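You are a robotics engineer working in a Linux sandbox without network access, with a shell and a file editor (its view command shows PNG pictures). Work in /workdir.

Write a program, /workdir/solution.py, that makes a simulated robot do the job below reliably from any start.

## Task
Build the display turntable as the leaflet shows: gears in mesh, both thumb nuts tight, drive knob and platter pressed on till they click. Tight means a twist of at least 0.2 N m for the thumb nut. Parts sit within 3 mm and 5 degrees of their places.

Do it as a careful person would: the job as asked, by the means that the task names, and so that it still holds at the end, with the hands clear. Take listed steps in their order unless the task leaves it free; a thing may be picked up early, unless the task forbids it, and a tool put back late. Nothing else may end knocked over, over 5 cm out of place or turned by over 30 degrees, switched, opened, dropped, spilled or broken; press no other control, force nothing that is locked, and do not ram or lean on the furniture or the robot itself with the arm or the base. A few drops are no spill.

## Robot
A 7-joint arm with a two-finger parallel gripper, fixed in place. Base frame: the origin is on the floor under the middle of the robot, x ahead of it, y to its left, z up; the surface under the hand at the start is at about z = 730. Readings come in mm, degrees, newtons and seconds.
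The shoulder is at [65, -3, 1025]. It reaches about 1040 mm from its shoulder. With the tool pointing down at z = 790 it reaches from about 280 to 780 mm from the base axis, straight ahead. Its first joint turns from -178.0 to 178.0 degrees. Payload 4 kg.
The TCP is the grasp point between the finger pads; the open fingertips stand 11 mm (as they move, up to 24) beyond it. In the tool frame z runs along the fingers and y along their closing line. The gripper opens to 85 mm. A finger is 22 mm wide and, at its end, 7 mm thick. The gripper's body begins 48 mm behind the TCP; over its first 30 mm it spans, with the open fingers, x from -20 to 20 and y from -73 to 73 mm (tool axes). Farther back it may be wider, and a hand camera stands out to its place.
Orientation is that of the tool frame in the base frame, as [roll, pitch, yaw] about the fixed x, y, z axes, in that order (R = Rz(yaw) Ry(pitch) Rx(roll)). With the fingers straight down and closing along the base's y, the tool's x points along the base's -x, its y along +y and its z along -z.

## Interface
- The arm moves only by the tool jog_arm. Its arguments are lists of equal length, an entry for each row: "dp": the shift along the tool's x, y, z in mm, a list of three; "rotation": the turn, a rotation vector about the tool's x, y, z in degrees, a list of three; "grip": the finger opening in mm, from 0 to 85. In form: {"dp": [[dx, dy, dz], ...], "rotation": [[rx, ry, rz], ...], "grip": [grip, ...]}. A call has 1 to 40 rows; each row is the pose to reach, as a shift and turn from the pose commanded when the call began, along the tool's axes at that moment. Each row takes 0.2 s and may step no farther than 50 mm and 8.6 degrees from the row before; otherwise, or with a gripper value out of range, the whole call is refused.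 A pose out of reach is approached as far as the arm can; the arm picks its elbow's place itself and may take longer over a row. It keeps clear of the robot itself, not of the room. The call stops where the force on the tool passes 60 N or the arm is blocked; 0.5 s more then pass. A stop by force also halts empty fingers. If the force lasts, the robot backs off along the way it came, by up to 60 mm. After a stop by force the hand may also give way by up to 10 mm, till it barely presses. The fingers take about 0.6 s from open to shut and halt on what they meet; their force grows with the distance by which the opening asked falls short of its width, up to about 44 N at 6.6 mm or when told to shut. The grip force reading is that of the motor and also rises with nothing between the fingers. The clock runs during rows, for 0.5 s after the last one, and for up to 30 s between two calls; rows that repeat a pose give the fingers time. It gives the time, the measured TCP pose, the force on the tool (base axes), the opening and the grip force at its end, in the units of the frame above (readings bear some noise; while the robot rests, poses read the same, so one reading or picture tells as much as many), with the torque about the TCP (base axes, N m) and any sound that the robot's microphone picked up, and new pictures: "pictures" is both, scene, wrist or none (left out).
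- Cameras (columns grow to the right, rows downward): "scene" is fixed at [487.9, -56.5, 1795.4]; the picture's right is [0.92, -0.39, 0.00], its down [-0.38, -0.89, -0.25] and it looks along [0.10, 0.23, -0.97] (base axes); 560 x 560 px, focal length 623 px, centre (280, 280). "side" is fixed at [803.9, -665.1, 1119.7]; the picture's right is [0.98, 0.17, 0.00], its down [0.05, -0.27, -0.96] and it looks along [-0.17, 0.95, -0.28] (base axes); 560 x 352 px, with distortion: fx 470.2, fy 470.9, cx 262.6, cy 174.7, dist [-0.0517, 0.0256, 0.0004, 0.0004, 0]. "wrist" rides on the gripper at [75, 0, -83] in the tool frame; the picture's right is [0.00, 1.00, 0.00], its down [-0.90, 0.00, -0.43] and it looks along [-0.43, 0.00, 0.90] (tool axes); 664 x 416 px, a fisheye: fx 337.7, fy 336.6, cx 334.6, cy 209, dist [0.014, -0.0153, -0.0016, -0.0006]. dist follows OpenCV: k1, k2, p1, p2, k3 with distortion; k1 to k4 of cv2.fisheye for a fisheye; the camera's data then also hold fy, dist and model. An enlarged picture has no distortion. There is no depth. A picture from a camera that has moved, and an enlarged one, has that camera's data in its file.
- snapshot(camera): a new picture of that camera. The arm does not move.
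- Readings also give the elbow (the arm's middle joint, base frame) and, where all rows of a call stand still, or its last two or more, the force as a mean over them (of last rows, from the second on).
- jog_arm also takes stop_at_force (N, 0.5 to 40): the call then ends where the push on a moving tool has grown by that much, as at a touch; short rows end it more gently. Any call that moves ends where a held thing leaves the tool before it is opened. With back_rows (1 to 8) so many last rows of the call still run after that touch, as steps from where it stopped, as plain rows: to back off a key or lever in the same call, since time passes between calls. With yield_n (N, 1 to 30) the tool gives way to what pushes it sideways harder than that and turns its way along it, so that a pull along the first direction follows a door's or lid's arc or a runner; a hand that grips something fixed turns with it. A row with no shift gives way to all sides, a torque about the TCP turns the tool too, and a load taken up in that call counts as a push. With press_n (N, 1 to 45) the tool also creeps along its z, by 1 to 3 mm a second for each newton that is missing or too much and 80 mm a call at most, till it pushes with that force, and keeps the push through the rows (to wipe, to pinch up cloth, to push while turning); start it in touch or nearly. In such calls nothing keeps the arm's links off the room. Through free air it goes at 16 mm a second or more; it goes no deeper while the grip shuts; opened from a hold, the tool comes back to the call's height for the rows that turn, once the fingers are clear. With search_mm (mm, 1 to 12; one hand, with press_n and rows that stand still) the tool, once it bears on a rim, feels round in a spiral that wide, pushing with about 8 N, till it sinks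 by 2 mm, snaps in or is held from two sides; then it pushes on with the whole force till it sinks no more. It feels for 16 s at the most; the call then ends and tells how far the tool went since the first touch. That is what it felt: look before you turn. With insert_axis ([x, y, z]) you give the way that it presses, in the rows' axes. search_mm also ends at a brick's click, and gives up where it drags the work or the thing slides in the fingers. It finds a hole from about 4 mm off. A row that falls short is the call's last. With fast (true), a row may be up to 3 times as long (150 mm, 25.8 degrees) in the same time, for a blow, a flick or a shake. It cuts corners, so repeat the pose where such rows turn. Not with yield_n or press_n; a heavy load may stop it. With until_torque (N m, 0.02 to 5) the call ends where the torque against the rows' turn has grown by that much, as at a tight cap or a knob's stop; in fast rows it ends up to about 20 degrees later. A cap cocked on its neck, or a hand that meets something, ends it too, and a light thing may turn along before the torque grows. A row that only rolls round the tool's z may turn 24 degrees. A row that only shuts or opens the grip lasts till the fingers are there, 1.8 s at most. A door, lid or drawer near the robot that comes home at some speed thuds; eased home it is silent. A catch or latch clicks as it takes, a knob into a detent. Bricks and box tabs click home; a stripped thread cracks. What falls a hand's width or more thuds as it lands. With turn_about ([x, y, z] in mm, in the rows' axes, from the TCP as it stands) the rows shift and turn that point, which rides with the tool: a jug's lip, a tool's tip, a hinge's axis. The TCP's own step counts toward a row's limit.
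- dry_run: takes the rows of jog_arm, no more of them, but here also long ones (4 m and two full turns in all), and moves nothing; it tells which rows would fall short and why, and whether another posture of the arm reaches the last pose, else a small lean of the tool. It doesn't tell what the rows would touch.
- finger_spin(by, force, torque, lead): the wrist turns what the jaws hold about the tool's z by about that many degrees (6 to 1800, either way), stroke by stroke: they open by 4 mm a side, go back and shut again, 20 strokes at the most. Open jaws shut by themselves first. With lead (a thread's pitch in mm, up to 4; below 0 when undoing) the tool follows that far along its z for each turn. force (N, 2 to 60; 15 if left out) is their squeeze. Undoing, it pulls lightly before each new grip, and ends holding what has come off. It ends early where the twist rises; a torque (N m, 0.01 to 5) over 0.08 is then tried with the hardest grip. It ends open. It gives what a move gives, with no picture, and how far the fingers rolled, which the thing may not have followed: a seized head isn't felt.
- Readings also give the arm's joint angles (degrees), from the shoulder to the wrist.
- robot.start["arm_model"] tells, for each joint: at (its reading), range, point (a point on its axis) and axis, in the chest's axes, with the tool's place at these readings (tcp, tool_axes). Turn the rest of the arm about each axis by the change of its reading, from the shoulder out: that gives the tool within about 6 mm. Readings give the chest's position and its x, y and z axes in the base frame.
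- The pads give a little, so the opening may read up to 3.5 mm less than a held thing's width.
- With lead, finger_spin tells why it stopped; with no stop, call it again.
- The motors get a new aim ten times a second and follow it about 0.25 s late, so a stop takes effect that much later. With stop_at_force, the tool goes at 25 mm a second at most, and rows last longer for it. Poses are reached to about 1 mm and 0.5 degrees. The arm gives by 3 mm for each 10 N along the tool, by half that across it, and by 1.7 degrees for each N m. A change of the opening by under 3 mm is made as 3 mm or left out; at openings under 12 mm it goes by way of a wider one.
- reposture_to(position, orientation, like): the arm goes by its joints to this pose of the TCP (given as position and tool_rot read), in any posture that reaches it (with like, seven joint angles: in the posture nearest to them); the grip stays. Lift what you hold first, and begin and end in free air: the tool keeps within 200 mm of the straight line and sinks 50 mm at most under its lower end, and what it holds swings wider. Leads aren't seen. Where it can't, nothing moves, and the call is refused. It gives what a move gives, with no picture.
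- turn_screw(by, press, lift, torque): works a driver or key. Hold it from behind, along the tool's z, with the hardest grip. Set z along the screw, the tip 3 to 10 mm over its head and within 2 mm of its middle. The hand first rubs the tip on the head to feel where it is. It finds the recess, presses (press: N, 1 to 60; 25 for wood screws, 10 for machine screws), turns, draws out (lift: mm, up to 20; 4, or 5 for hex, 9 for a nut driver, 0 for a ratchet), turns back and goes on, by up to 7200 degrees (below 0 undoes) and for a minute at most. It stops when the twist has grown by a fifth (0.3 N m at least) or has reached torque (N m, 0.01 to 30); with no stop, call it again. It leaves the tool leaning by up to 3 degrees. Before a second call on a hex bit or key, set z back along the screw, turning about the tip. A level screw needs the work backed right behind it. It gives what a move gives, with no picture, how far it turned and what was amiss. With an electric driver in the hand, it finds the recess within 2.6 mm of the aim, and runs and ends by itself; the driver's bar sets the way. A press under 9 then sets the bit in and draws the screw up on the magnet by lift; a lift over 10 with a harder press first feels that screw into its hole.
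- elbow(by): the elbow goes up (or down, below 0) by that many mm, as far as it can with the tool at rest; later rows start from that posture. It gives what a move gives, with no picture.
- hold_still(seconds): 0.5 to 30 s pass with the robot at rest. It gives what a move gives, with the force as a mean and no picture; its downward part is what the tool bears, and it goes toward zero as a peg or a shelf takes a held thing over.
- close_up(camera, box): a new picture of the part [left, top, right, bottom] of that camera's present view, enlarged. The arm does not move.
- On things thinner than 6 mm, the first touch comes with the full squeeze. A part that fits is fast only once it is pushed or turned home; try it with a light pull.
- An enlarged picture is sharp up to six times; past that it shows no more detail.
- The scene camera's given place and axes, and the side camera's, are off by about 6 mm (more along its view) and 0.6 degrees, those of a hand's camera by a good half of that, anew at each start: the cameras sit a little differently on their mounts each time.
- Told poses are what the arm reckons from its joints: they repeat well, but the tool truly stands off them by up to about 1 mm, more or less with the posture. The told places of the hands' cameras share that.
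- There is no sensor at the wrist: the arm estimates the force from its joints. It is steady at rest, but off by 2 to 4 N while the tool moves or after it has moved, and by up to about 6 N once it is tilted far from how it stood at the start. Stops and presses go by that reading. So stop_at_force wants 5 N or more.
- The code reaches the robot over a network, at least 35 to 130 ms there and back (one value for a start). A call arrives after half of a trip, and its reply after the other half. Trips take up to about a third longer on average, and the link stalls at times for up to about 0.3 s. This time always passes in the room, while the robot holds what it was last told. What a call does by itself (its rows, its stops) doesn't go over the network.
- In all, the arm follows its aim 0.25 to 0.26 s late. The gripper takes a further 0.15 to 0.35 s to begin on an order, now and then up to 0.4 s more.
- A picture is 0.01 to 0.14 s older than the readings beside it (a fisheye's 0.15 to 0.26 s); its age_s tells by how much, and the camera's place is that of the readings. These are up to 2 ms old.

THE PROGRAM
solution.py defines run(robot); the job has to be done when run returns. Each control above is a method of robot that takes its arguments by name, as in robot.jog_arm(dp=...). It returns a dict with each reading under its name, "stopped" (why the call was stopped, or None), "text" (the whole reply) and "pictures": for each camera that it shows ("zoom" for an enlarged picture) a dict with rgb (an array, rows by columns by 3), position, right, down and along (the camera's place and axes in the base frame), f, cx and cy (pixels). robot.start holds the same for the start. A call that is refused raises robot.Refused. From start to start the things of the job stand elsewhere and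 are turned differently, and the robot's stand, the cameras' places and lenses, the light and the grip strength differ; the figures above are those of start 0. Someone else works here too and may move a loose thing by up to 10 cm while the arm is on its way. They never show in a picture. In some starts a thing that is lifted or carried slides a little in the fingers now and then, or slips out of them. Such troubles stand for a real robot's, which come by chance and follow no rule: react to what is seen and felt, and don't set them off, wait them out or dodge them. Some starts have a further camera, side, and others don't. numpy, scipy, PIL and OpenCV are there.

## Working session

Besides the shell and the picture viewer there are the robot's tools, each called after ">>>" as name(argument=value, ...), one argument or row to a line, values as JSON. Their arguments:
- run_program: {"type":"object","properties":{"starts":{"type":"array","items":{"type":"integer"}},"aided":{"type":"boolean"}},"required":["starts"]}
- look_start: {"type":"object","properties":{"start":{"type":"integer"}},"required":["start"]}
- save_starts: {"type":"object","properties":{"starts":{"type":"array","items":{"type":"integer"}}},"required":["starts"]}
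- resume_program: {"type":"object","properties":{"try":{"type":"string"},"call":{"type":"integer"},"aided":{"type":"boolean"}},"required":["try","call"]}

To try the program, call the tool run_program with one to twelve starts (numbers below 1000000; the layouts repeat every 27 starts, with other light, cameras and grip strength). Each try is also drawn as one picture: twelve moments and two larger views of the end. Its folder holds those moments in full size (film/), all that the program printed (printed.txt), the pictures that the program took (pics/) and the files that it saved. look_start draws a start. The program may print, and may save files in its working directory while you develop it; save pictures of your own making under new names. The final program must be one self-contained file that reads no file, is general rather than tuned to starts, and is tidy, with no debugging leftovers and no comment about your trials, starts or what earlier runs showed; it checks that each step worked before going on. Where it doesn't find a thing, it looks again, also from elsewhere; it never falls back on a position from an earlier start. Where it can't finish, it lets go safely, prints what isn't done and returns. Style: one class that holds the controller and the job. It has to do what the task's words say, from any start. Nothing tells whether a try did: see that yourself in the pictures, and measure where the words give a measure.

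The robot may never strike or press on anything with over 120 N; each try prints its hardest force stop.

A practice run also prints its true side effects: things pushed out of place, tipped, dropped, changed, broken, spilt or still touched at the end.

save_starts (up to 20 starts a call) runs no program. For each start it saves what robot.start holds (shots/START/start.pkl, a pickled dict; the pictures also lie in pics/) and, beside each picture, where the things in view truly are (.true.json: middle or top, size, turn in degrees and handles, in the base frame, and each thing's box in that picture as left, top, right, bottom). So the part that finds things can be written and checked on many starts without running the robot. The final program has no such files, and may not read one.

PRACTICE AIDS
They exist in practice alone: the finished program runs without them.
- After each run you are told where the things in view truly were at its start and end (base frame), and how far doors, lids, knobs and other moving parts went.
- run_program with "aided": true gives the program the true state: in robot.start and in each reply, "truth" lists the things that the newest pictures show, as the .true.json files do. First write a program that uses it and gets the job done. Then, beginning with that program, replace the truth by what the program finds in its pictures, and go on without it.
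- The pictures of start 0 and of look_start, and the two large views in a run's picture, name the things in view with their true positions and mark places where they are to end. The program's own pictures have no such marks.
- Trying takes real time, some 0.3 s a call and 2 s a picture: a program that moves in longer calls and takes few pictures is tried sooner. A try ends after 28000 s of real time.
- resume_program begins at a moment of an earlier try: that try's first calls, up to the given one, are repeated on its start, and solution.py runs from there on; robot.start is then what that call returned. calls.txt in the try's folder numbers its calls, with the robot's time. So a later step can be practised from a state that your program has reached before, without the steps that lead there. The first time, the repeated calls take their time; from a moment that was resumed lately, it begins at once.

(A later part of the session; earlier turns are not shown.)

>>> run_program(
  starts=[92,93,94,95,96,97,98,99,100,102,103,104],
)

```text
start 92: the program ran to its end; ended at 991 s after 364 calls; force stops 0; side effects: none; picture: runs/047_start92/film.png
truly, at the start (base frame, mm): turntable base middle [502.0, 348.0, 760.0], turned -49.0 degrees; red gear middle [327.0, 634.0, 754.0], turned -40.0 degrees; yellow gear middle [187.0, 437.0, 742.0], turned -11.0 degrees; white gear middle [289.0, 461.0, 754.0], turned 158.0 degrees; bridge bar middle [458.0, 224.0, 736.0], turned -40.0 degrees; spacer middle [359.0, 428.0, 743.0], turned -55.0 degrees; spacer middle [257.0, 556.0, 743.0], turned 109.0 degrees; model mount middle [816.0, 317.0, 765.0], turned 51.0 degrees; thumb nut middle [551.0, 96.0, 738.0], turned 79.0 degrees; thumb nut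 middle [617.0, 187.0, 738.0], turned -99.0 degrees; drive knob middle [881.0, 263.0, 742.0], turned -114.0 degrees; platter middle [737.0, 102.0, 743.0], turned 117.0 degrees; yellow lead middle [120.0, 623.0, 732.0]; yellow plug middle [221.0, 695.0, 736.0], turned -45.0 degrees; blue lead middle [46.0, 697.0, 732.0]; yellow plug middle [193.0, 724.0, 736.0], turned -45.0 degrees
truly, at the end (base frame, mm): turntable base middle [502.0, 348.0, 760.0], turned -49.0 degrees; red gear middle [465.0, 391.0, 768.0], turned 22.0 degrees; yellow gear middle [488.0, 364.0, 756.0], turned -45.0 degrees; white gear middle [521.0, 326.0, 768.0], turned 135.0 degrees; bridge bar middle [501.0, 348.0, 771.0], turned -49.0 degrees; spacer middle [435.0, 426.0, 755.0], turned -64.0 degrees; spacer middle [569.0, 270.0, 755.0], turned 80.0 degrees; model mount middle [521.0, 326.0, 817.0], turned 31.0 degrees; thumb nut middle [435.0, 426.0, 782.0], turned 83.0 degrees; thumb nut middle [569.0, 270.0, 782.0], turned -99.0 degrees; drive knob middle [465.0, 391.0, 788.0], turned -121.0 degrees; platter middle [521.0, 326.0, 789.0], turned 150.0 degrees; leaflet middle [599.0, 505.0, 865.0], turned -42.0 degrees
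the fingers have not closed on the thumb nut; trying again
The turntable is built.

start 93: the program ran to its end; ended at 957 s after 361 calls; force stops 0; side effects: none; picture: runs/047_start93/film.png
truly, at the start (base frame, mm): turntable base middle [565.0, 283.0, 760.0], turned -35.0 degrees; red gear middle [288.0, 368.0, 754.0], turned -134.0 degrees; yellow gear middle [340.0, 440.0, 742.0], turned 150.0 degrees; white gear middle [461.0, 570.0, 754.0], turned 92.0 degrees; bridge bar middle [468.0, 215.0, 736.0], turned -46.0 degrees; spacer middle [413.0, 195.0, 743.0], turned 129.0 degrees; spacer middle [348.0, 356.0, 743.0], turned 2.0 degrees; model mount middle [690.0, 27.0, 765.0], turned -9.0 degrees; thumb nut middle [667.0, -52.0, 738.0], turned 59.0 degrees; thumb nut middle [470.0, 99.0, 738.0], turned 30.0 degrees; drive knob middle [598.0, 85.0, 742.0], turned 102.0 degrees; platter middle [744.0, 125.0, 743.0], turned -39.0 degrees; yellow lead middle [191.0, 552.0, 732.0]; yellow plug middle [292.0, 625.0, 736.0], turned -45.0 degrees; yellow plug middle [264.0, 653.0, 736.0], turned -45.0 degrees
truly, at the end (base frame, mm): turntable base middle [565.0, 284.0, 760.0], turned -35.0 degrees; red gear middle [518.0, 316.0, 768.0], turned 153.0 degrees; yellow gear middle [547.0, 296.0, 756.0], turned 150.0 degrees; white gear middle [589.0, 267.0, 768.0], turned 134.0 degrees; bridge bar middle [565.0, 283.0, 771.0], turned -35.0 degrees; spacer middle [481.0, 342.0, 755.0], turned 111.0 degrees; spacer middle [650.0, 225.0, 755.0], turned 6.0 degrees; model mount middle [589.0, 266.0, 817.0], turned 42.0 degrees; thumb nut middle [650.0, 225.0, 782.0], turned 97.0 degrees; thumb nut middle [480.0, 342.0, 782.0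], turned 8.0 degrees; drive knob middle [518.0, 316.0, 788.0], turned 102.0 degrees; platter middle [589.0, 267.0, 789.0], turned 5.0 degrees; leaflet middle [710.0, 407.0, 865.0], turned -45.0 degrees
the fingers have not closed on the white gear; trying again
the white gear has slipped out of the fingers; trying again
The turntable is built.

start 94: the program ran to its end; ended at 902 s after 334 calls; force stops 0; side effects: none; picture: runs/047_start94/film.png
truly, at the start (base frame, mm): turntable base middle [471.0, 437.0, 760.0], turned -50.0 degrees; red gear middle [346.0, 624.0, 754.0], turned 75.0 degrees; yellow gear middle [343.0, 332.0, 742.0], turned -137.0 degrees; white gear middle [257.0, 543.0, 754.0], turned 151.0 degrees; bridge bar middle [417.0, 352.0, 736.0], turned -40.0 degrees; spacer middle [316.0, 673.0, 743.0], turned 100.0 degrees; spacer middle [395.0, 585.0, 743.0], turned -139.0 degrees; model mount middle [604.0, 129.0, 765.0], turned 160.0 degrees; thumb nut middle [577.0, 295.0, 738.0], turned 83.0 degrees; thumb nut middle [528.0, 245.0, 738.0], turned 106.0 degrees; drive knob middle [631.0, 327.0, 742.0], turned -76.0 degrees; platter middle [713.0, 206.0, 743.0], turned 122.0 degrees
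truly, at the end (base frame, mm): turntable base middle [471.0, 437.0, 760.0], turned -50.0 degrees; red gear middle [434.0, 481.0, 768.0], turned -38.0 degrees; yellow gear middle [457.0, 454.0, 756.0], turned -91.0 degrees; white gear middle [490.0, 415.0, 768.0], turned 119.0 degrees; bridge bar middle [470.0, 437.0, 771.0], turned -50.0 degrees; spacer middle [538.0, 358.0, 755.0], turned 65.0 degrees; spacer middle [405.0, 516.0, 755.0], turned 110.0 degrees; model mount middle [489.0, 415.0, 817.0], turned -174.0 degrees; thumb nut middle [537.0, 358.0, 782.0], turned 103.0 degrees; thumb nut middle [405.0, 516.0, 782.0], turned 90.0 degrees; drive knob middle [434.0, 481.0, 788.0], turned -110.0 degrees; platter middle [490.0, 415.0, 789.0], turned 145.0 degrees; leaflet middle [640.0, 544.0, 865.0], turned -45.0 degrees
The turntable is built.

start 95: the program ran to its end; ended at 927 s after 344 calls; force stops 0; side effects: none; picture: runs/047_start95/film.png
truly, at the start (base frame, mm): turntable base middle [520.0, 315.0, 760.0], turned -55.0 degrees; red gear middle [304.0, 334.0, 754.0], turned 136.0 degrees; yellow gear middle [349.0, 252.0, 742.0], turned -84.0 degrees; white gear middle [315.0, 426.0, 754.0], turned 58.0 degrees; bridge bar middle [456.0, 237.0, 736.0], turned -45.0 degrees; spacer middle [385.0, 510.0, 743.0], turned 112.0 degrees; spacer middle [207.0, 463.0, 743.0], turned -164.0 degrees; model mount middle [629.0, -3.0, 765.0], turned -91.0 degrees; thumb nut middle [636.0, 151.0, 738.0], turned -37.0 degrees; thumb nut middle [463.0, 154.0, 738.0], turned -58.0 degrees; drive knob middle [844.0, 228.0, 742.0], turned 101.0 degrees; platter middle [767.0, 128.0, 743.0], turned -111.0 degrees; yellow lead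 middle [156.0, 587.0, 732.0]; yellow plug middle [257.0, 660.0, 736.0], turned -45.0 degrees; yellow plug middle [229.0, 688.0, 736.0], turned -45.0 degrees; blue lead middle [81.0, 661.0, 732.0]
truly, at the end (base frame, mm): turntable base middle [520.0, 316.0, 760.0], turned -55.0 degrees; red gear middle [488.0, 362.0, 768.0], turned 46.0 degrees; yellow gear middle [508.0, 333.0, 756.0], turned -8.0 degrees; white gear middle [537.0, 292.0, 768.0], turned 25.0 degrees; bridge bar middle [520.0, 315.0, 771.0], turned -55.0 degrees; spacer middle [579.0, 231.0, 755.0], turned 94.0 degrees; spacer middle [462.0, 400.0, 755.0], turned 111.0 degrees; model mount middle [536.0, 292.0, 817.0], turned -56.0 degrees; thumb nut middle [579.0, 231.0, 782.0], turned -42.0 degrees; thumb nut middle [461.0, 400.0, 782.0], turned -68.0 degrees; drive knob middle [488.0, 362.0, 788.0], turned 28.0 degrees; platter middle [537.0, 292.0, 789.0], turned -85.0 degrees; leaflet middle [654.0, 441.0, 865.0], turned -44.0 degrees
The turntable is built.

start 96: the program ran to its end; ended at 1013 s after 345 calls; force stops 0; side effects: none; picture: runs/047_start96/film.png
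truly, at the start (base frame, mm): turntable base middle [543.0, 359.0, 760.0], turned -50.0 degrees; red gear middle [207.0, 482.0, 753.0], turned -134.0 degrees; yellow gear middle [337.0, 513.0, 742.0], turned 82.0 degrees; white gear middle [327.0, 361.0, 754.0], turned -82.0 degrees; bridge bar middle [491.0, 272.0, 736.0], turned -45.0 degrees; spacer middle [390.0, 305.0, 743.0], turned 17.0 degrees; spacer middle [381.0, 554.0, 743.0], turned 32.0 degrees; model mount middle [735.0, 174.0, 765.0], turned 30.0 degrees; thumb nut middle [682.0, 101.0, 738.0], turned -74.0 degrees; thumb nut middle [766.0, 100.0, 738.0], turned -154.0 degrees; drive knob middle [587.0, 124.0, 742.0], turned 116.0 degrees; platter middle [884.0, 180.0, 743.0], turned 135.0 degrees; yellow lead middle [191.0, 623.0, 732.0]; blue lead middle [117.0, 697.0, 732.0]; yellow plug middle [292.0, 695.0, 736.0], turned -45.0 degrees; yellow plug middle [264.0, 724.0, 736.0], turned -45.0 degrees
truly, at the end (base frame, mm): turntable base middle [543.0, 359.0, 760.0], turned -50.0 degrees; red gear middle [506.0, 403.0, 768.0], turned 126.0 degrees; yellow gear middle [529.0, 376.0, 756.0], turned 54.0 degrees; white gear middle [561.0, 337.0, 768.0], turned -97.0 degrees; bridge bar middle [542.0, 359.0, 771.0], turned -50.0 degrees; spacer middle [477.0, 438.0, 755.0], turned -30.0 degrees; spacer middle [609.0, 280.0, 755.0], turned 13.0 degrees; model mount middle [562.0, 337.0, 817.0], turned 55.0 degrees; thumb nut middle [477.0, 438.0, 782.0], turned -69.0 degrees; thumb nut middle [609.0, 280.0, 782.0], turned -147.0 degrees; drive knob middle [506.0, 403.0, 788.0], turned 98.0 degrees; platter middle [561.0, 337.0, 789.0], turned 161.0 degrees; leaflet middle [712.0, 467.0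, 865.0], turned -44.0 degrees
The turntable is built.

start 97: the program ran to its end; ended at 1008 s after 367 calls; force stops 0; side effects: none; picture: runs/047_start97/film.png
truly, at the start (base frame, mm): turntable base middle [604.0, 336.0, 760.0], turned -39.0 degrees; red gear middle [272.0, 453.0, 754.0], turned -47.0 degrees; yellow gear middle [329.0, 590.0, 742.0], turned -39.0 degrees; white gear middle [367.0, 468.0, 754.0], turned 156.0 degrees; bridge bar middle [505.0, 258.0, 736.0], turned -58.0 degrees; spacer middle [518.0, 636.0, 743.0], turned 22.0 degrees; spacer middle [311.0, 376.0, 743.0], turned 138.0 degrees; model mount middle [904.0, 279.0, 765.0], turned -177.0 degrees; thumb nut middle [610.0, 97.0, 738.0], turned 100.0 degrees; thumb nut middle [682.0, 181.0, 738.0], turned -52.0 degrees; drive knob middle [634.0, 154.0, 742.0], turned -111.0 degrees; platter middle [816.0, 123.0, 743.0], turned 80.0 degrees; yellow lead middle [191.0, 623.0, 732.0]; yellow plug middle [292.0, 695.0, 736.0], turned -45.0 degrees
truly, at the end (base frame, mm): turntable base middle [604.0, 336.0, 760.0], turned -39.0 degrees; red gear middle [560.0, 372.0, 768.0], turned 12.0 degrees; yellow gear middle [588.0, 350.0, 756.0], turned -66.0 degrees; white gear middle [627.0, 318.0, 768.0], turned 150.0 degrees; bridge bar middle [605.0, 336.0, 771.0], turned -40.0 degrees; spacer middle [684.0, 271.0, 755.0], turned 104.0 degrees; spacer middle [525.0, 401.0, 755.0], turned 84.0 degrees; model mount middle [627.0, 318.0, 817.0], turned 119.0 degrees; thumb nut middle [525.0, 401.0, 782.0], turned 108.0 degrees; thumb nut middle [684.0, 271.0, 782.0], turned -89.0 degrees; drive knob middle [560.0, 372.0, 788.0], turned -120.0 degrees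; platter middle [627.0, 318.0, 789.0], turned 122.0 degrees; leaflet middle [713.0, 478.0, 865.0], turned -44.0 degrees
The turntable is built.

start 98: the program ran to its end; ended at 976 s after 361 calls; force stops 0; side effects: none; picture: runs/047_start98/film.png
truly, at the start (base frame, mm): turntable base middle [643.0, 283.0, 760.0], turned -45.0 degrees; red gear middle [457.0, 344.0, 754.0], turned 158.0 degrees; yellow gear middle [433.0, 567.0, 741.0], turned -96.0 degrees; white gear middle [346.0, 377.0, 754.0], turned 156.0 degrees; bridge bar middle [562.0, 196.0, 736.0], turned -47.0 degrees; spacer middle [473.0, 404.0, 743.0], turned 177.0 degrees; spacer middle [515.0, 434.0, 743.0], turned 89.0 degrees; model mount middle [708.0, 98.0, 765.0], turned 23.0 degrees; thumb nut middle [546.0, 139.0, 738.0], turned 113.0 degrees; thumb nut middle [729.0, -15.0, 738.0], turned 92.0 degrees; drive knob middle [799.0, -49.0, 742.0], turned -48.0 degrees; platter middle [831.0, 65.0, 743.0], turned -150.0 degrees; yellow lead middle [262.0, 552.0, 732.0]; yellow plug middle [363.0, 625.0, 736.0], turned -45.0 degrees; yellow plug middle [335.0, 653.0, 736.0], turned -45.0 degrees; blue lead middle [187.0, 626.0, 732.0]
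truly, at the end (base frame, mm): turntable base middle [643.0, 283.0, 760.0], turned -45.0 degrees; red gear middle [603.0, 323.0, 768.0], turned 94.0 degrees; yellow gear middle [628.0, 298.0, 756.0], turned 177.0 degrees; white gear middle [664.0, 262.0, 768.0], turned 146.0 degrees; bridge bar middle [643.0, 283.0, 771.0], turned -45.0 degrees; spacer middle [571.0, 356.0, 755.0], turned 133.0 degrees; spacer middle [716.0, 210.0, 755.0], turned 91.0 degrees; model mount middle [664.0, 262.0, 817.0], turned 60.0 degrees; thumb nut middle [570.0, 356.0, 782.0], turned 117.0 degrees; thumb nut middle [716.0, 210.0, 782.0], turned 113.0 degrees; drive knob middle [603.0, 323.0, 788.0], turned -42.0 degrees; platter middle [664.0, 262.0, 789.0], turned -109.0 degrees; leaflet middle [762.0, 421.0, 865.0], turned -47.0 degrees
the fingers have not closed on the red gear; trying again
The turntable is built.

start 99: the program ran to its end; ended at 982 s after 360 calls; force stops 0; side effects: none; picture: runs/047_start99/film.png
truly, at the start (base frame, mm): turntable base middle [587.0, 412.0, 760.0], turned -45.0 degrees; red gear middle [393.0, 432.0, 754.0], turned 133.0 degrees; yellow gear middle [415.0, 504.0, 742.0], turned 38.0 degrees; white gear middle [401.0, 624.0, 754.0], turned 3.0 degrees; bridge bar middle [537.0, 300.0, 736.0], turned 116.0 degrees; spacer middle [552.0, 703.0, 743.0], turned -110.0 degrees; spacer middle [389.0, 362.0, 743.0], turned 64.0 degrees; model mount middle [1004.0, 295.0, 765.0], turned -100.0 degrees; thumb nut middle [606.0, 136.0, 738.0], turned -101.0 degrees; thumb nut middle [674.0, 105.0, 738.0], turned -52.0 degrees; drive knob middle [723.0, 57.0, 742.0], turned -76.0 degrees; platter middle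 [757.0, 189.0, 743.0], turned -28.0 degrees; leaflet middle [776.0, 484.0, 865.0], turned -46.0 degrees; yellow lead middle [227.0, 658.0, 732.0]
truly, at the end (base frame, mm): turntable base middle [587.0, 412.0, 760.0], turned -45.0 degrees; red gear middle [547.0, 453.0, 768.0], turned 49.0 degrees; yellow gear middle [572.0, 428.0, 756.0], turned 30.0 degrees; white gear middle [607.0, 392.0, 768.0], turned -14.0 degrees; bridge bar middle [587.0, 412.0, 771.0], turned -46.0 degrees; spacer middle [659.0, 339.0, 755.0], turned -114.0 degrees; spacer middle [514.0, 486.0, 755.0], turned 19.0 degrees; model mount middle [607.0, 391.0, 817.0], turned -148.0 degrees; thumb nut middle [515.0, 486.0, 782.0], turned -94.0 degrees; thumb nut middle [659.0, 339.0, 782.0], turned -50.0 degrees; drive knob middle [547.0, 453.0, 788.0], turned -81.0 degrees; platter middle [607.0, 392.0, 789.0], turned 1.0 degrees; leaflet middle [776.0, 484.0, 865.0], turned -46.0 degrees
The turntable is built.

start 100: the program ran to its end; ended at 2665 s after 630 calls; force stops 0; side effects: none; picture: runs/047_start100/film.png
truly, at the start (base frame, mm): turntable base middle [557.0, 427.0, 760.0], turned -35.0 degrees; red gear middle [254.0, 545.0, 754.0], turned 170.0 degrees; yellow gear middle [434.0, 612.0, 742.0], turned -130.0 degrees; white gear middle [345.0, 592.0, 754.0], turned 39.0 degrees; bridge bar middle [478.0, 336.0, 736.0], turned -49.0 degrees; spacer middle [471.0, 252.0, 743.0], turned -153.0 degrees; spacer middle [404.0, 536.0, 743.0], turned 82.0 degrees; model mount middle [889.0, 331.0, 765.0], turned 3.0 degrees; thumb nut middle [604.0, 168.0, 738.0], turned -98.0 degrees; thumb nut middle [830.0, 315.0, 738.0], turned 40.0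 degrees; drive knob middle [668.0, 143.0, 742.0], turned 11.0 degrees; platter middle [723.0, 242.0, 743.0], turned -31.0 degrees; leaflet middle [709.0, 540.0, 865.0], turned -45.0 degrees
truly, at the end (base frame, mm): turntable base middle [557.0, 427.0, 760.0], turned -35.0 degrees; red gear middle [510.0, 460.0, 768.0], turned 94.0 degrees; yellow gear middle [539.0, 439.0, 756.0], turned -75.0 degrees; white gear middle [580.0, 410.0, 768.0], turned 29.0 degrees; bridge bar middle [557.0, 427.0, 771.0], turned -35.0 degrees; spacer middle [472.0, 486.0, 755.0], turned -174.0 degrees; spacer middle [641.0, 368.0, 755.0], turned 79.0 degrees; model mount middle [842.0, 371.0, 745.0], turned 31.0 degrees; thumb nut middle [472.0, 486.0, 782.0], turned -82.0 degrees; thumb nut middle [641.0, 368.0, 782.0], turned -22.0 degrees; drive knob middle [510.0, 460.0, 788.0], turned 8.0 degrees; platter middle [580.0, 410.0, 789.0], turned 2.0 degrees; leaflet middle [709.0, 540.0, 865.0], turned -45.0 degrees
the model mount has slipped out of the fingers; trying again
there is no way to get at the model mount; trying again
there is no way to get at the model mount; trying again
there is no way to get at the model mount; trying again
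there is no way to get at the model mount; trying again
there is no way to get at the model mount; trying again
there is no way to get at the model mount; trying again
Stopped: giving up on the model mount.
Not done: model mount

start 102: the program ran to its end; ended at 985 s after 360 calls; force stops 0; side effects: none; picture: runs/047_start102/film.png
truly, at the start (base frame, mm): turntable base middle [573.0, 411.0, 760.0], turned -40.0 degrees; red gear middle [399.0, 633.0, 754.0], turned -45.0 degrees; yellow gear middle [250.0, 518.0, 742.0], turned 52.0 degrees; white gear middle [352.0, 541.0, 754.0], turned -9.0 degrees; bridge bar middle [519.0, 302.0, 736.0], turned -47.0 degrees; spacer middle [465.0, 646.0, 743.0], turned -92.0 degrees; spacer middle [346.0, 440.0, 743.0], turned -144.0 degrees; model mount middle [853.0, 324.0, 765.0], turned -166.0 degrees; thumb nut middle [448.0, 303.0, 738.0], turned -115.0 degrees; thumb nut middle [630.0, 184.0, 738.0], turned 135.0 degrees; drive knob middle [602.0, 131.0, 742.0], turned 144.0 degrees; platter middle [756.0, 145.0, 743.0], turned -157.0 degrees
truly, at the end (base frame, mm): turntable base middle [574.0, 410.0, 760.0], turned -40.0 degrees; red gear middle [530.0, 447.0, 768.0], turned -144.0 degrees; yellow gear middle [557.0, 425.0, 756.0], turned 28.0 degrees; white gear middle [596.0, 392.0, 768.0], turned -20.0 degrees; bridge bar middle [573.0, 410.0, 771.0], turned -40.0 degrees; spacer middle [653.0, 344.0, 755.0], turned -30.0 degrees; spacer middle [495.0, 477.0, 755.0], turned 163.0 degrees; model mount middle [596.0, 391.0, 817.0], turned 147.0 degrees; thumb nut middle [495.0, 477.0, 782.0], turned -135.0 degrees; thumb nut middle [652.0, 344.0, 782.0], turned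 133.0 degrees; drive knob middle [530.0, 447.0, 788.0], turned 135.0 degrees; platter middle [596.0, 392.0, 789.0], turned -118.0 degrees; leaflet middle [694.0, 535.0, 865.0], turned -44.0 degrees
The turntable is built.

start 103: the program ran to its end; ended at 1087 s after 378 calls; force stops 0; side effects: none; picture: runs/047_start103/film.png
truly, at the start (base frame, mm): turntable base middle [589.0, -196.0, 760.0], turned -136.0 degrees; red gear middle [683.0, -45.0, 754.0], turned -86.0 degrees; yellow gear middle [591.0, 44.0, 742.0], turned -170.0 degrees; white gear middle [696.0, 81.0, 754.0], turned 162.0 degrees; bridge bar middle [478.0, -115.0, 736.0], turned -123.0 degrees; spacer middle [790.0, -36.0, 743.0], turned -8.0 degrees; spacer middle [746.0, -13.0, 743.0], turned 81.0 degrees; model mount middle [459.0, -538.0, 764.0], turned 119.0 degrees; thumb nut middle [345.0, -320.0, 738.0], turned -12.0 degrees; thumb nut middle [504.0, -477.0, 738.0], turned 162.0 degrees; drive knob middle [293.0, -275.0, 742.0], turned -143.0 degrees; platter middle [442.0, -357.0, 743.0], turned -135.0 degrees
truly, at the end (base frame, mm): turntable base middle [589.0, -196.0, 760.0], turned -136.0 degrees; red gear middle [630.0, -156.0, 768.0], turned 170.0 degrees; yellow gear middle [604.0, -181.0, 756.0], turned 163.0 degrees; white gear middle [568.0, -216.0, 768.0], turned 46.0 degrees; bridge bar middle [589.0, -195.0, 771.0], turned -136.0 degrees; spacer middle [515.0, -268.0, 755.0], turned -54.0 degrees; spacer middle [663.0, -124.0, 755.0], turned -11.0 degrees; model mount middle [569.0, -216.0, 817.0], turned 124.0 degrees; thumb nut middle [663.0, -124.0, 782.0], turned -37.0 degrees; thumb nut middle [515.0, -268.0, 782.0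], turned -96.0 degrees; drive knob middle [630.0, -156.0, 788.0], turned 166.0 degrees; platter middle [568.0, -216.0, 789.0], turned -139.0 degrees; leaflet middle [718.0, -326.0, 865.0], turned -137.0 degrees
the white gear has slipped out of the fingers; trying again
the fingers have not closed on the thumb nut; trying again
The turntable is built.

start 104: the program ran to its end; ended at 995 s after 367 calls; force stops 0; side effects: none; picture: runs/047_start104/film.png
truly, at the start (base frame, mm): turntable base middle [620.0, 279.0, 760.0], turned -41.0 degrees; red gear middle [336.0, 489.0, 754.0], turned 45.0 degrees; yellow gear middle [488.0, 613.0, 742.0], turned 115.0 degrees; white gear middle [350.0, 396.0, 754.0], turned 51.0 degrees; bridge bar middle [545.0, 219.0, 736.0], turned -45.0 degrees; spacer middle [416.0, 429.0, 743.0], turned -98.0 degrees; spacer middle [470.0, 463.0, 743.0], turned -91.0 degrees; model mount middle [890.0, 190.0, 765.0], turned 171.0 degrees; thumb nut middle [443.0, 344.0, 738.0], turned 106.0 degrees; thumb nut middle [705.0, 88.0, 738.0], turned 89.0 degrees; drive knob middle [697.0, -5.0, 742.0], turned 158.0 degrees; platter middle [782.0, 150.0, 743.0], turned -37.0 degrees; yellow lead middle [227.0, 587.0, 732.0]; blue lead middle [152.0, 661.0, 732.0]; yellow plug middle [328.0, 660.0, 736.0], turned -45.0 degrees; yellow plug middle [299.0, 688.0, 736.0], turned -45.0 degrees
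truly, at the end (base frame, mm): turntable base middle [619.0, 279.0, 760.0], turned -41.0 degrees; red gear middle [576.0, 317.0, 768.0], turned 104.0 degrees; yellow gear middle [603.0, 293.0, 756.0], turned 108.0 degrees; white gear middle [641.0, 260.0, 768.0], turned 46.0 degrees; bridge bar middle [619.0, 279.0, 771.0], turned -42.0 degrees; spacer middle [542.0, 347.0, 755.0], turned -144.0 degrees; spacer middle [697.0, 211.0, 755.0], turned -89.0 degrees; model mount middle [641.0, 260.0, 817.0], turned -152.0 degrees; thumb nut middle [542.0, 347.0, 782.0], turned 90.0 degrees; thumb nut middle [697.0, 211.0, 782.0], turned 104.0 degrees; drive knob middle [576.0, 317.0, 788.0], turned 163.0 degrees; platter middle [641.0, 260.0, 789.0], turned 0.0 degrees; leaflet middle [738.0, 448.0, 865.0], turned -45.0 degrees
The turntable is built.
```

```bash
cd /workdir; f=runs/047_start100/log.txt; n=$(grep -n "TROUBLE" $f | head -1 | cut -d: -f1); sed -n "$((n-16)),$((n+45))p" $f | cut -c1-230; grep -n "TROUBLE\|\] part model\|plan " $f | tail -n 32 | cut -c1-200; ls runs/047_start100/film
```

```text
  #324 jog_arm dp=4 grip=0.00 -> [581.4, 410.1, 811.3] F[-3.3, -1.2, 20.4] Tz-0.1 w23.5 q[34, 61, -10, 50, 10, 69, 13] t947.7 
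  #325 jog_arm dp=4 grip=0.00 -> [581.4, 410.1, 810.6] F[-3.0, -1.4, 21.7] Tz-0.06 w23.5 q[34, 61, -10, 50, 10, 68, 13] t949.1 
  #326 jog_arm dp=4 grip=0.00 -> [581.1, 410.0, 808.7] F[-1.1, -0.5, 22.6] Tz-0.12 w23.5 q[34, 61, -10, 51, 10, 68, 13] t950.5 ['heard: snap']
  #327 jog_arm dp=6 grip=0.00 -> [581.2, 409.8, 808.7] F[1.2, 3.2, -0.4] Tz-0.19 w23.5 q[35, 62, -10, 50, 10, 69, 13] t952.3 
  #328 jog_arm dp=2 grip=0.00 -> [581.2, 409.6, 808.7] F[0.9, 3.5, -0.5] Tz-0.18 w23.5 q[35, 62, -10, 50, 10, 69, 13] t953.2 
  #329 jog_arm dp=3 grip=33.00 -> [581.5, 409.6, 808.8] F[1.1, 0.4, -0.8] Tz-0.3 w32.7 q[35, 62, -10, 49, 10, 70, 13] t954.8 
  #330 jog_arm dp=2 grip=33.00 -> [581.3, 409.6, 838.6] F[-1.4, 0.5, -2.4] Tz-0.13 w32.7 q[35, 60, -10, 47, 10, 74, 13] t955.8 
  #331 jog_arm dp=5 grip=33.00 -> [555.6, 372.4, 835.7] F[0.1, 0.9, -1.3] Tz-0.32 w32.7 q[32, 54, -11, 62, 10, 65, 13] t957.4 
[332] part platter <(580.93 409.98 778.21 | yaw -34.34 tip 0.00 0.00) sup 0.86 n 331> 1.00 0.86
[332] plan model mount (890.03 330.16 732.11 | yaw -45.00 tip 0.00 0.00) (884.66 321.15 757.68 | yaw 59.20 tip -21.80 -36.57) 48.00 17.37 48
  #333 jog_arm dp=14 grip=48.00 -> [872.1, 299.8, 843.5] F[0.5, 0.6, -0.3] Tz-0.41 w48.1 q[0, 78, -39, 33, -3, 44, 61] t961.8 
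[334] part model mount <(890.25 329.67 732.29 | yaw -45.00 tip 0.00 0.00) sup 0.94 n 166> 1.00 0.94
  #336 jog_arm dp=3 grip=48.00 -> [885.2, 320.6, 790.0] F[0.4, 0.1, -1.2] Tz-0.29 w48.1 q[4, 85, -39, 24, -3, 45, 63] t964.7 
  #337 jog_arm dp=10 grip=48.00 stop_at_force=9 -> [885.5, 321.0, 757.7] F[0.4, -0.4, 0.0] Tz-0.17 w48.1 q[4, 88, -39, 22, -3, 44, 65] t967.2 
  #338 jog_arm dp=3 grip=0.00 -> [885.5, 321.1, 758.1] F[0.5, -0.5, 0.2] Tz-0.18 w32.1 q[4, 88, -39, 22, -3, 44, 65] t969.0 
  #339 jog_arm dp=8 grip=0.00 -> [872.1, 299.1, 845.1] F[0.2, 1.1, -0.6] Tz-0.23 w0.0 q[-1, 77, -39, 34, -3, 43, 62] t971.0 ['stopped in row 8: the held thing left the tool; the commanded pose is ']
[339] TROUBLE the model mount has slipped out of the fingers
  #340 jog_arm dp=3 grip=85.00 -> [871.8, 299.5, 844.8] F[-0.2, 1.2, -0.7] Tz-0.28 w85.3 q[-1, 77, -39, 34, -3, 44, 62] t972.9 
  #341 elbow by=300 -> [871.9, 299.5, 845.3] F[0.1, 0.2, -1.1] Tz-0.16 w85.3 q[8, 73, -1, 35, -48, 49, 77] t975.4 ['out of reach, approached as far as the arm can: row 1']
  #342 jog_arm dp=16 grip=85.00 -> [556.1, 373.1, 873.3] F[-0.1, 0.4, -1.7] Tz-0.15 w85.3 q[48, 52, 25, 60, -20, 72, 31] t979.2 
[343] part model mount <(583.75 406.94 784.45 | yaw -34.34 tip 0.00 0.00) sup 0.34 n 148> 1.00 0.34
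  #344 jog_arm dp=12 grip=85.00 -> [594.8, 382.4, 896.0] F[-0.7, -0.5, -1.1] Tz-0.29 w85.3 q[39, 56, 11, 44, -9, 80, 84] t982.5 
[345] part model mount <(583.42 406.69 791.52 | yaw -34.34 tip 0.00 0.00) sup 0.23 n 165> 1.00 0.23
  #346 jog_arm dp=20 grip=85.00 -> [800.0, 272.6, 895.8] F[-0.2, 1.1, -2.2] Tz-0.11 w85.3 q[27, 62, 26, 36, -26, 65, 9] t987.4 
[348] glance 1 <(858.09 349.49 725.43 | yaw -146.02 tip -28.57 39.58) sup 0.59 n 154> [842.0, 372.0, 743.0] 58.43 1.00
[349] glance 1 <(857.74 342.21 746.88 | yaw 160.80 tip 26.71 -50.00) sup 0.83 n 177> [842.0, 371.0, 742.0] 98.36 1.00
[350] glance 1 <(857.61 342.13 746.64 | yaw 52.63 tip 26.56 -50.08) sup 0.79 n 176> [842.0, 371.0, 742.0] 98.37 1.00
[351] glance 1 <(854.64 357.15 715.08 | yaw -34.27 tip -3.29 -6.24) sup 0.45 n 157> [853.0, 354.0, 748.0] 7.07 0.96
[352] glance 1 <(881.69 420.35 792.07 | yaw -34.77 tip -14.80 -30.45) sup 0.38 n 97> [890.0, 438.0, 765.0] 143.78 1.00
  #353 jog_arm dp=15 grip=85.00 -> [809.9, 308.1, 821.9] F[-0.5, 0.7, -0.1] Tz-0.32 w85.3 q[20, 66, 8, 41, -24, 51, 79] t1031.0 
[354] glance 2 <(857.78 340.91 751.33 | yaw 156.64 tip 26.52 -49.87) sup 0.95 n 244> [843.0, 370.0, 746.0] 99.68 0.46
[354] TROUBLE there is no way to get at the model mount
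  #355 jog_arm dp=4 grip=85.00 -> [809.3, 307.9, 839.3] F[-0.8, 0.1, -0.4] Tz-0.27 w85.3 q[20, 65, 8, 41, -24, 52, 78] t1042.3 
  #356 jog_arm dp=16 grip=85.00 -> [555.4, 373.0, 873.8] F[-1.0, 0.2, 0.5] Tz-0.05 w85.3 q[47, 52, 24, 60, -19, 72, 30] t1046.1 
[357] part model mount <(584.17 407.12 791.49 | yaw -34.34 tip 0.00 0.00) sup 0.33 n 151> 1.00 0.33
  #358 jog_arm dp=12 grip=85.00 -> [593.8, 382.6, 896.3] F[-1.1, 0.2, -0.7] Tz-0.12 w85.3 q[39, 56, 11, 45, -9, 80, 84] t1049.4 
[359] part model mount <(583.75 406.80 791.54 | yaw -34.34 tip 0.00 0.00) sup 0.24 n 164> 1.00 0.24
  #360 jog_arm dp=20 grip=85.00 -> [787.3, 311.3, 896.8] F[0.0, -0.8, -1.5] Tz-0.17 w85.3 q[30, 63, 26, 34, -26, 66, 9] t1054.3 
[361] candidate model mount <(851.60 352.69 732.29 | yaw -45.00 tip 0.00 0.00) sup 0.55 n 157> 0.55
[362] part model mount <(848.00 351.41 732.26 | yaw -45.00 tip 0.00 0.00) sup 0.34 n 152> 0.92 0.34
[363] glance 1 <(860.68 345.92 717.24 | yaw 26.87 tip 24.32 -47.14) sup 0.55 n 152> [847.0, 373.0, 705.0] 112.22 0.88
[364] glance 1 <(857.80 340.92 751.56 | yaw 56.04 tip 26.51 -49.86) sup 0.91 n 111> [843.0, 370.0, 746.0] 99.72 0.75
[365] glance 1 <(873.73 484.28 758.45 | yaw -151.73 tip -45.22 18.26) sup 0.44 n 72> [900.0, 474.0, 741.0] 121.66 0.50
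[366] glance 1 <(846.47 432.47 743.54 | yaw -55.09 tip 4.57 -3.39) sup 0.82 n 22> [849.0, 431.0, 776.0] 5.70 0.00
[367] glance 1 <(894.06 447.32 767.09 | yaw -48.59 tip -24.28 -29.76) sup 0.41 n 97> [908.0, 464.0, 743.0] 137.90 0.83
  #368 jog_arm dp=15 grip=85.00 -> [808.9, 306.1, 826.4] F[0.5, 1.3, 0.4] Tz-0.21 w85.3 q[20, 66, 7, 42, -23, 50, 78] t1096.1 
[369] glance 2 <(857.75 340.87 752.01 | yaw 55.86 tip 26.46 -49.90) sup 0.96 n 179> [843.0, 370.0, 746.0] 99.67 0.50
[369] TROUBLE there is no way to get at the model mount
  #370 jog_arm dp=4 grip=85.00 -> [809.5, 306.1, 838.9] F[0.9, 1.9, -2.8] Tz-0.24 w85.3 q[20, 65, 7, 41, -22, 52, 77] t1109.2 
  #371 jog_arm dp=16 grip=85.00 -> [556.0, 373.4, 872.8] F[0.8, 0.6, -1.3] Tz-0.28 w85.3 q[46, 51, 22, 60, -18, 71, 29] t1113.0 
[372] part model mount <(584.16 407.03 791.44 | yaw -34.34 tip 0.00 0.00) sup 0.35 n 153> 1.00 0.35
  #373 jog_arm dp=12 grip=85.00 -> [594.8, 383.3, 896.1] F[-0.5, 0.7, -1.7] Tz-0.13 w85.3 q[39, 56, 10, 45, -8, 80, 83] t1116.3 
[374] part model mount <(580.63 410.03 791.48 | yaw -34.34 tip 0.00 0.00) sup 0.21 n 168> 1.00 0.21
  #375 jog_arm dp=20 grip=85.00 -> [787.5, 311.0, 895.7] F[-0.5, 0.1, -0.7] Tz-0.05 w85.3 q[29, 63, 25, 33, -25, 66, 8] t1121.2 
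[377] glance 1 <(860.88 347.18 707.63 | yaw 38.47 tip -28.26 43.82) sup 0.58 n 137> [845.0, 372.0, 721.0] 65.51 0.75
[378] glance 1 <(857.87 340.87 751.50 | yaw 56.16 tip 26.52 -49.85) sup 0.92 n 112> [843.0, 370.0, 746.0] 99.77 0.75
[379] glance 1 <(857.51 351.96 716.42 | yaw -127.32 tip -22.99 27.58) sup 0.51 n 155> [844.0, 368.0, 742.0] 38.81 0.79
[380] glance 1 <(847.66 439.82 724.15 | yaw -55.11 tip 5.05 -3.33) sup 0.86 n 22> [851.0, 438.0, 757.0] 6.07 0.00
[381] glance 1 <(853.42 448.46 723.09 | yaw 135.93 tip -21.23 -38.57) sup 0.86 n 22> [841.0, 426.0, 744.0] 50.21 0.00
  #382 jog_arm dp=15 grip=85.00 -> [810.0, 306.7, 826.5] F[0.7, 0.1, -0.5] Tz0.08 w85.3 q[20, 66, 7, 42, -23, 50, 78] t1162.3 
[383] glance 2 <(857.86 340.90 751.55 | yaw 55.76 tip 26.53 -49.88) sup 0.96 n 179> [843.0, 370.0, 746.0] 99.60 0.50
[383] TROUBLE there is no way to get at the model mount
179:[151] plan spacer (403.62 535.56 732.17 | yaw -45.00 tip 0.00 0.00) (403.62 535.56 760.26 | yaw 57.33 tip -0.00 -0.00) 0.00 27.31 34
202:[172] plan bridge bar (478.66 335.14 732.25 | yaw -48.38 tip 0.00 0.00) (478.66 335.14 757.46 | yaw -48.38 tip -0.00 -0.00) 0 38.83 48
227:[194] plan thumb nut (606.01 168.58 732.12 | yaw -45.00 tip 0.00 0.00) (606.01 168.58 758.82 | yaw 17.17 tip -0.00 -0.00) 0.00 26.44 42
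264:[228] plan thumb nut (830.51 313.99 732.41 | yaw -45.00 tip 0.00 0.00) (829.14 310.74 760.14 | yaw 67.18 tip -11.78 -27.99) 32.00 6.27 35
278:[241] plan thumb nut (621.50 261.48 732.28 | yaw -117.51 tip 0.00 -0.00) (621.50 261.48 758.98 | yaw 24.98 tip -0.00 -0.00) 0.00 25.84 42
315:[275] plan drive knob (668.77 142.59 732.10 | yaw -45.00 tip 0.00 0.00) (668.77 142.59 758.40 | yaw 13.19 tip -0.00 -0.00) 0.00 28.60 52
344:[302] plan platter (723.09 241.76 731.67 | yaw -45.00 tip 0.00 0.00) (723.09 241.76 763.99 | yaw 20.04 tip -0.00 -0.00) 0.00 44.15 40
376:[332] plan model mount (890.03 330.16 732.11 | yaw -45.00 tip 0.00 0.00) (884.66 321.15 757.68 | yaw 59.20 tip -21.80 -36.57) 48.00 17.37 48
378:[334] part model mount <(890.25 329.67 732.29 | yaw -45.00 tip 0.00 0.00) sup 0.94 n 166> 1.00 0.94
383:[339] TROUBLE the model mount has slipped out of the fingers
387:[343] part model mount <(583.75 406.94 784.45 | yaw -34.34 tip 0.00 0.00) sup 0.34 n 148> 1.00 0.34
389:[345] part model mount <(583.42 406.69 791.52 | yaw -34.34 tip 0.00 0.00) sup 0.23 n 165> 1.00 0.23
398:[354] TROUBLE there is no way to get at the model mount
401:[357] part model mount <(584.17 407.12 791.49 | yaw -34.34 tip 0.00 0.00) sup 0.33 n 151> 1.00 0.33
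403:[359] part model mount <(583.75 406.80 791.54 | yaw -34.34 tip 0.00 0.00) sup 0.24 n 164> 1.00 0.24
406:[362] part model mount <(848.00 351.41 732.26 | yaw -45.00 tip 0.00 0.00) sup 0.34 n 152> 0.92 0.34
414:[369] TROUBLE there is no way to get at the model mount
417:[372] part model mount <(584.16 407.03 791.44 | yaw -34.34 tip 0.00 0.00) sup 0.35 n 153> 1.00 0.35
419:[374] part model mount <(580.63 410.03 791.48 | yaw -34.34 tip 0.00 0.00) sup 0.21 n 168> 1.00 0.21
428:[383] TROUBLE there is no way to get at the model mount
431:[386] part model mount <(584.41 407.15 791.46 | yaw -34.34 tip 0.00 0.00) sup 0.36 n 150> 1.00 0.36
433:[388] part model mount <(583.28 407.32 791.33 | yaw -34.33 tip -2.61 2.21) sup 0.31 n 164> 1.00 0.31
442:[397] TROUBLE there is no way to get at the model mount
445:[400] part model mount <(584.59 406.99 791.49 | yaw -34.34 tip 0.00 0.00) sup 0.36 n 152> 1.00 0.36
447:[402] part model mount <(580.86 409.81 791.40 | yaw -34.34 tip 0.00 0.00) sup 0.24 n 168> 1.00 0.24
484:[441] TROUBLE there is no way to get at the model mount
487:[444] part model mount <(584.04 407.08 791.57 | yaw -34.34 tip 0.00 0.00) sup 0.34 n 154> 1.00 0.34
489:[446] part model mount <(583.30 407.41 790.52 | yaw -34.32 tip -2.16 2.03) sup 0.29 n 163> 1.00 0.29
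492:[449] part model mount <(850.63 345.97 732.43 | yaw -45.00 tip 0.00 0.00) sup 0.34 n 150> 0.75 0.34
504:[461] part model mount <(650.33 363.01 732.89 | yaw -44.97 tip 0.32 2.70) sup 0.31 n 106> 0.62 0.31
518:[475] part model mount <(672.14 391.79 732.26 | yaw -45.06 tip 0.00 0.00) sup 0.32 n 175> 0.67 0.32
659:[627] TROUBLE there is no way to get at the model mount
00_0s.png
01_41s.png
02_101s.png
03_172s.png
04_298s.png
05_550s.png
06_865s.png
07_1134s.png
08_1409s.png
09_1749s.png
10_2164s.png
11_2665s.png
```

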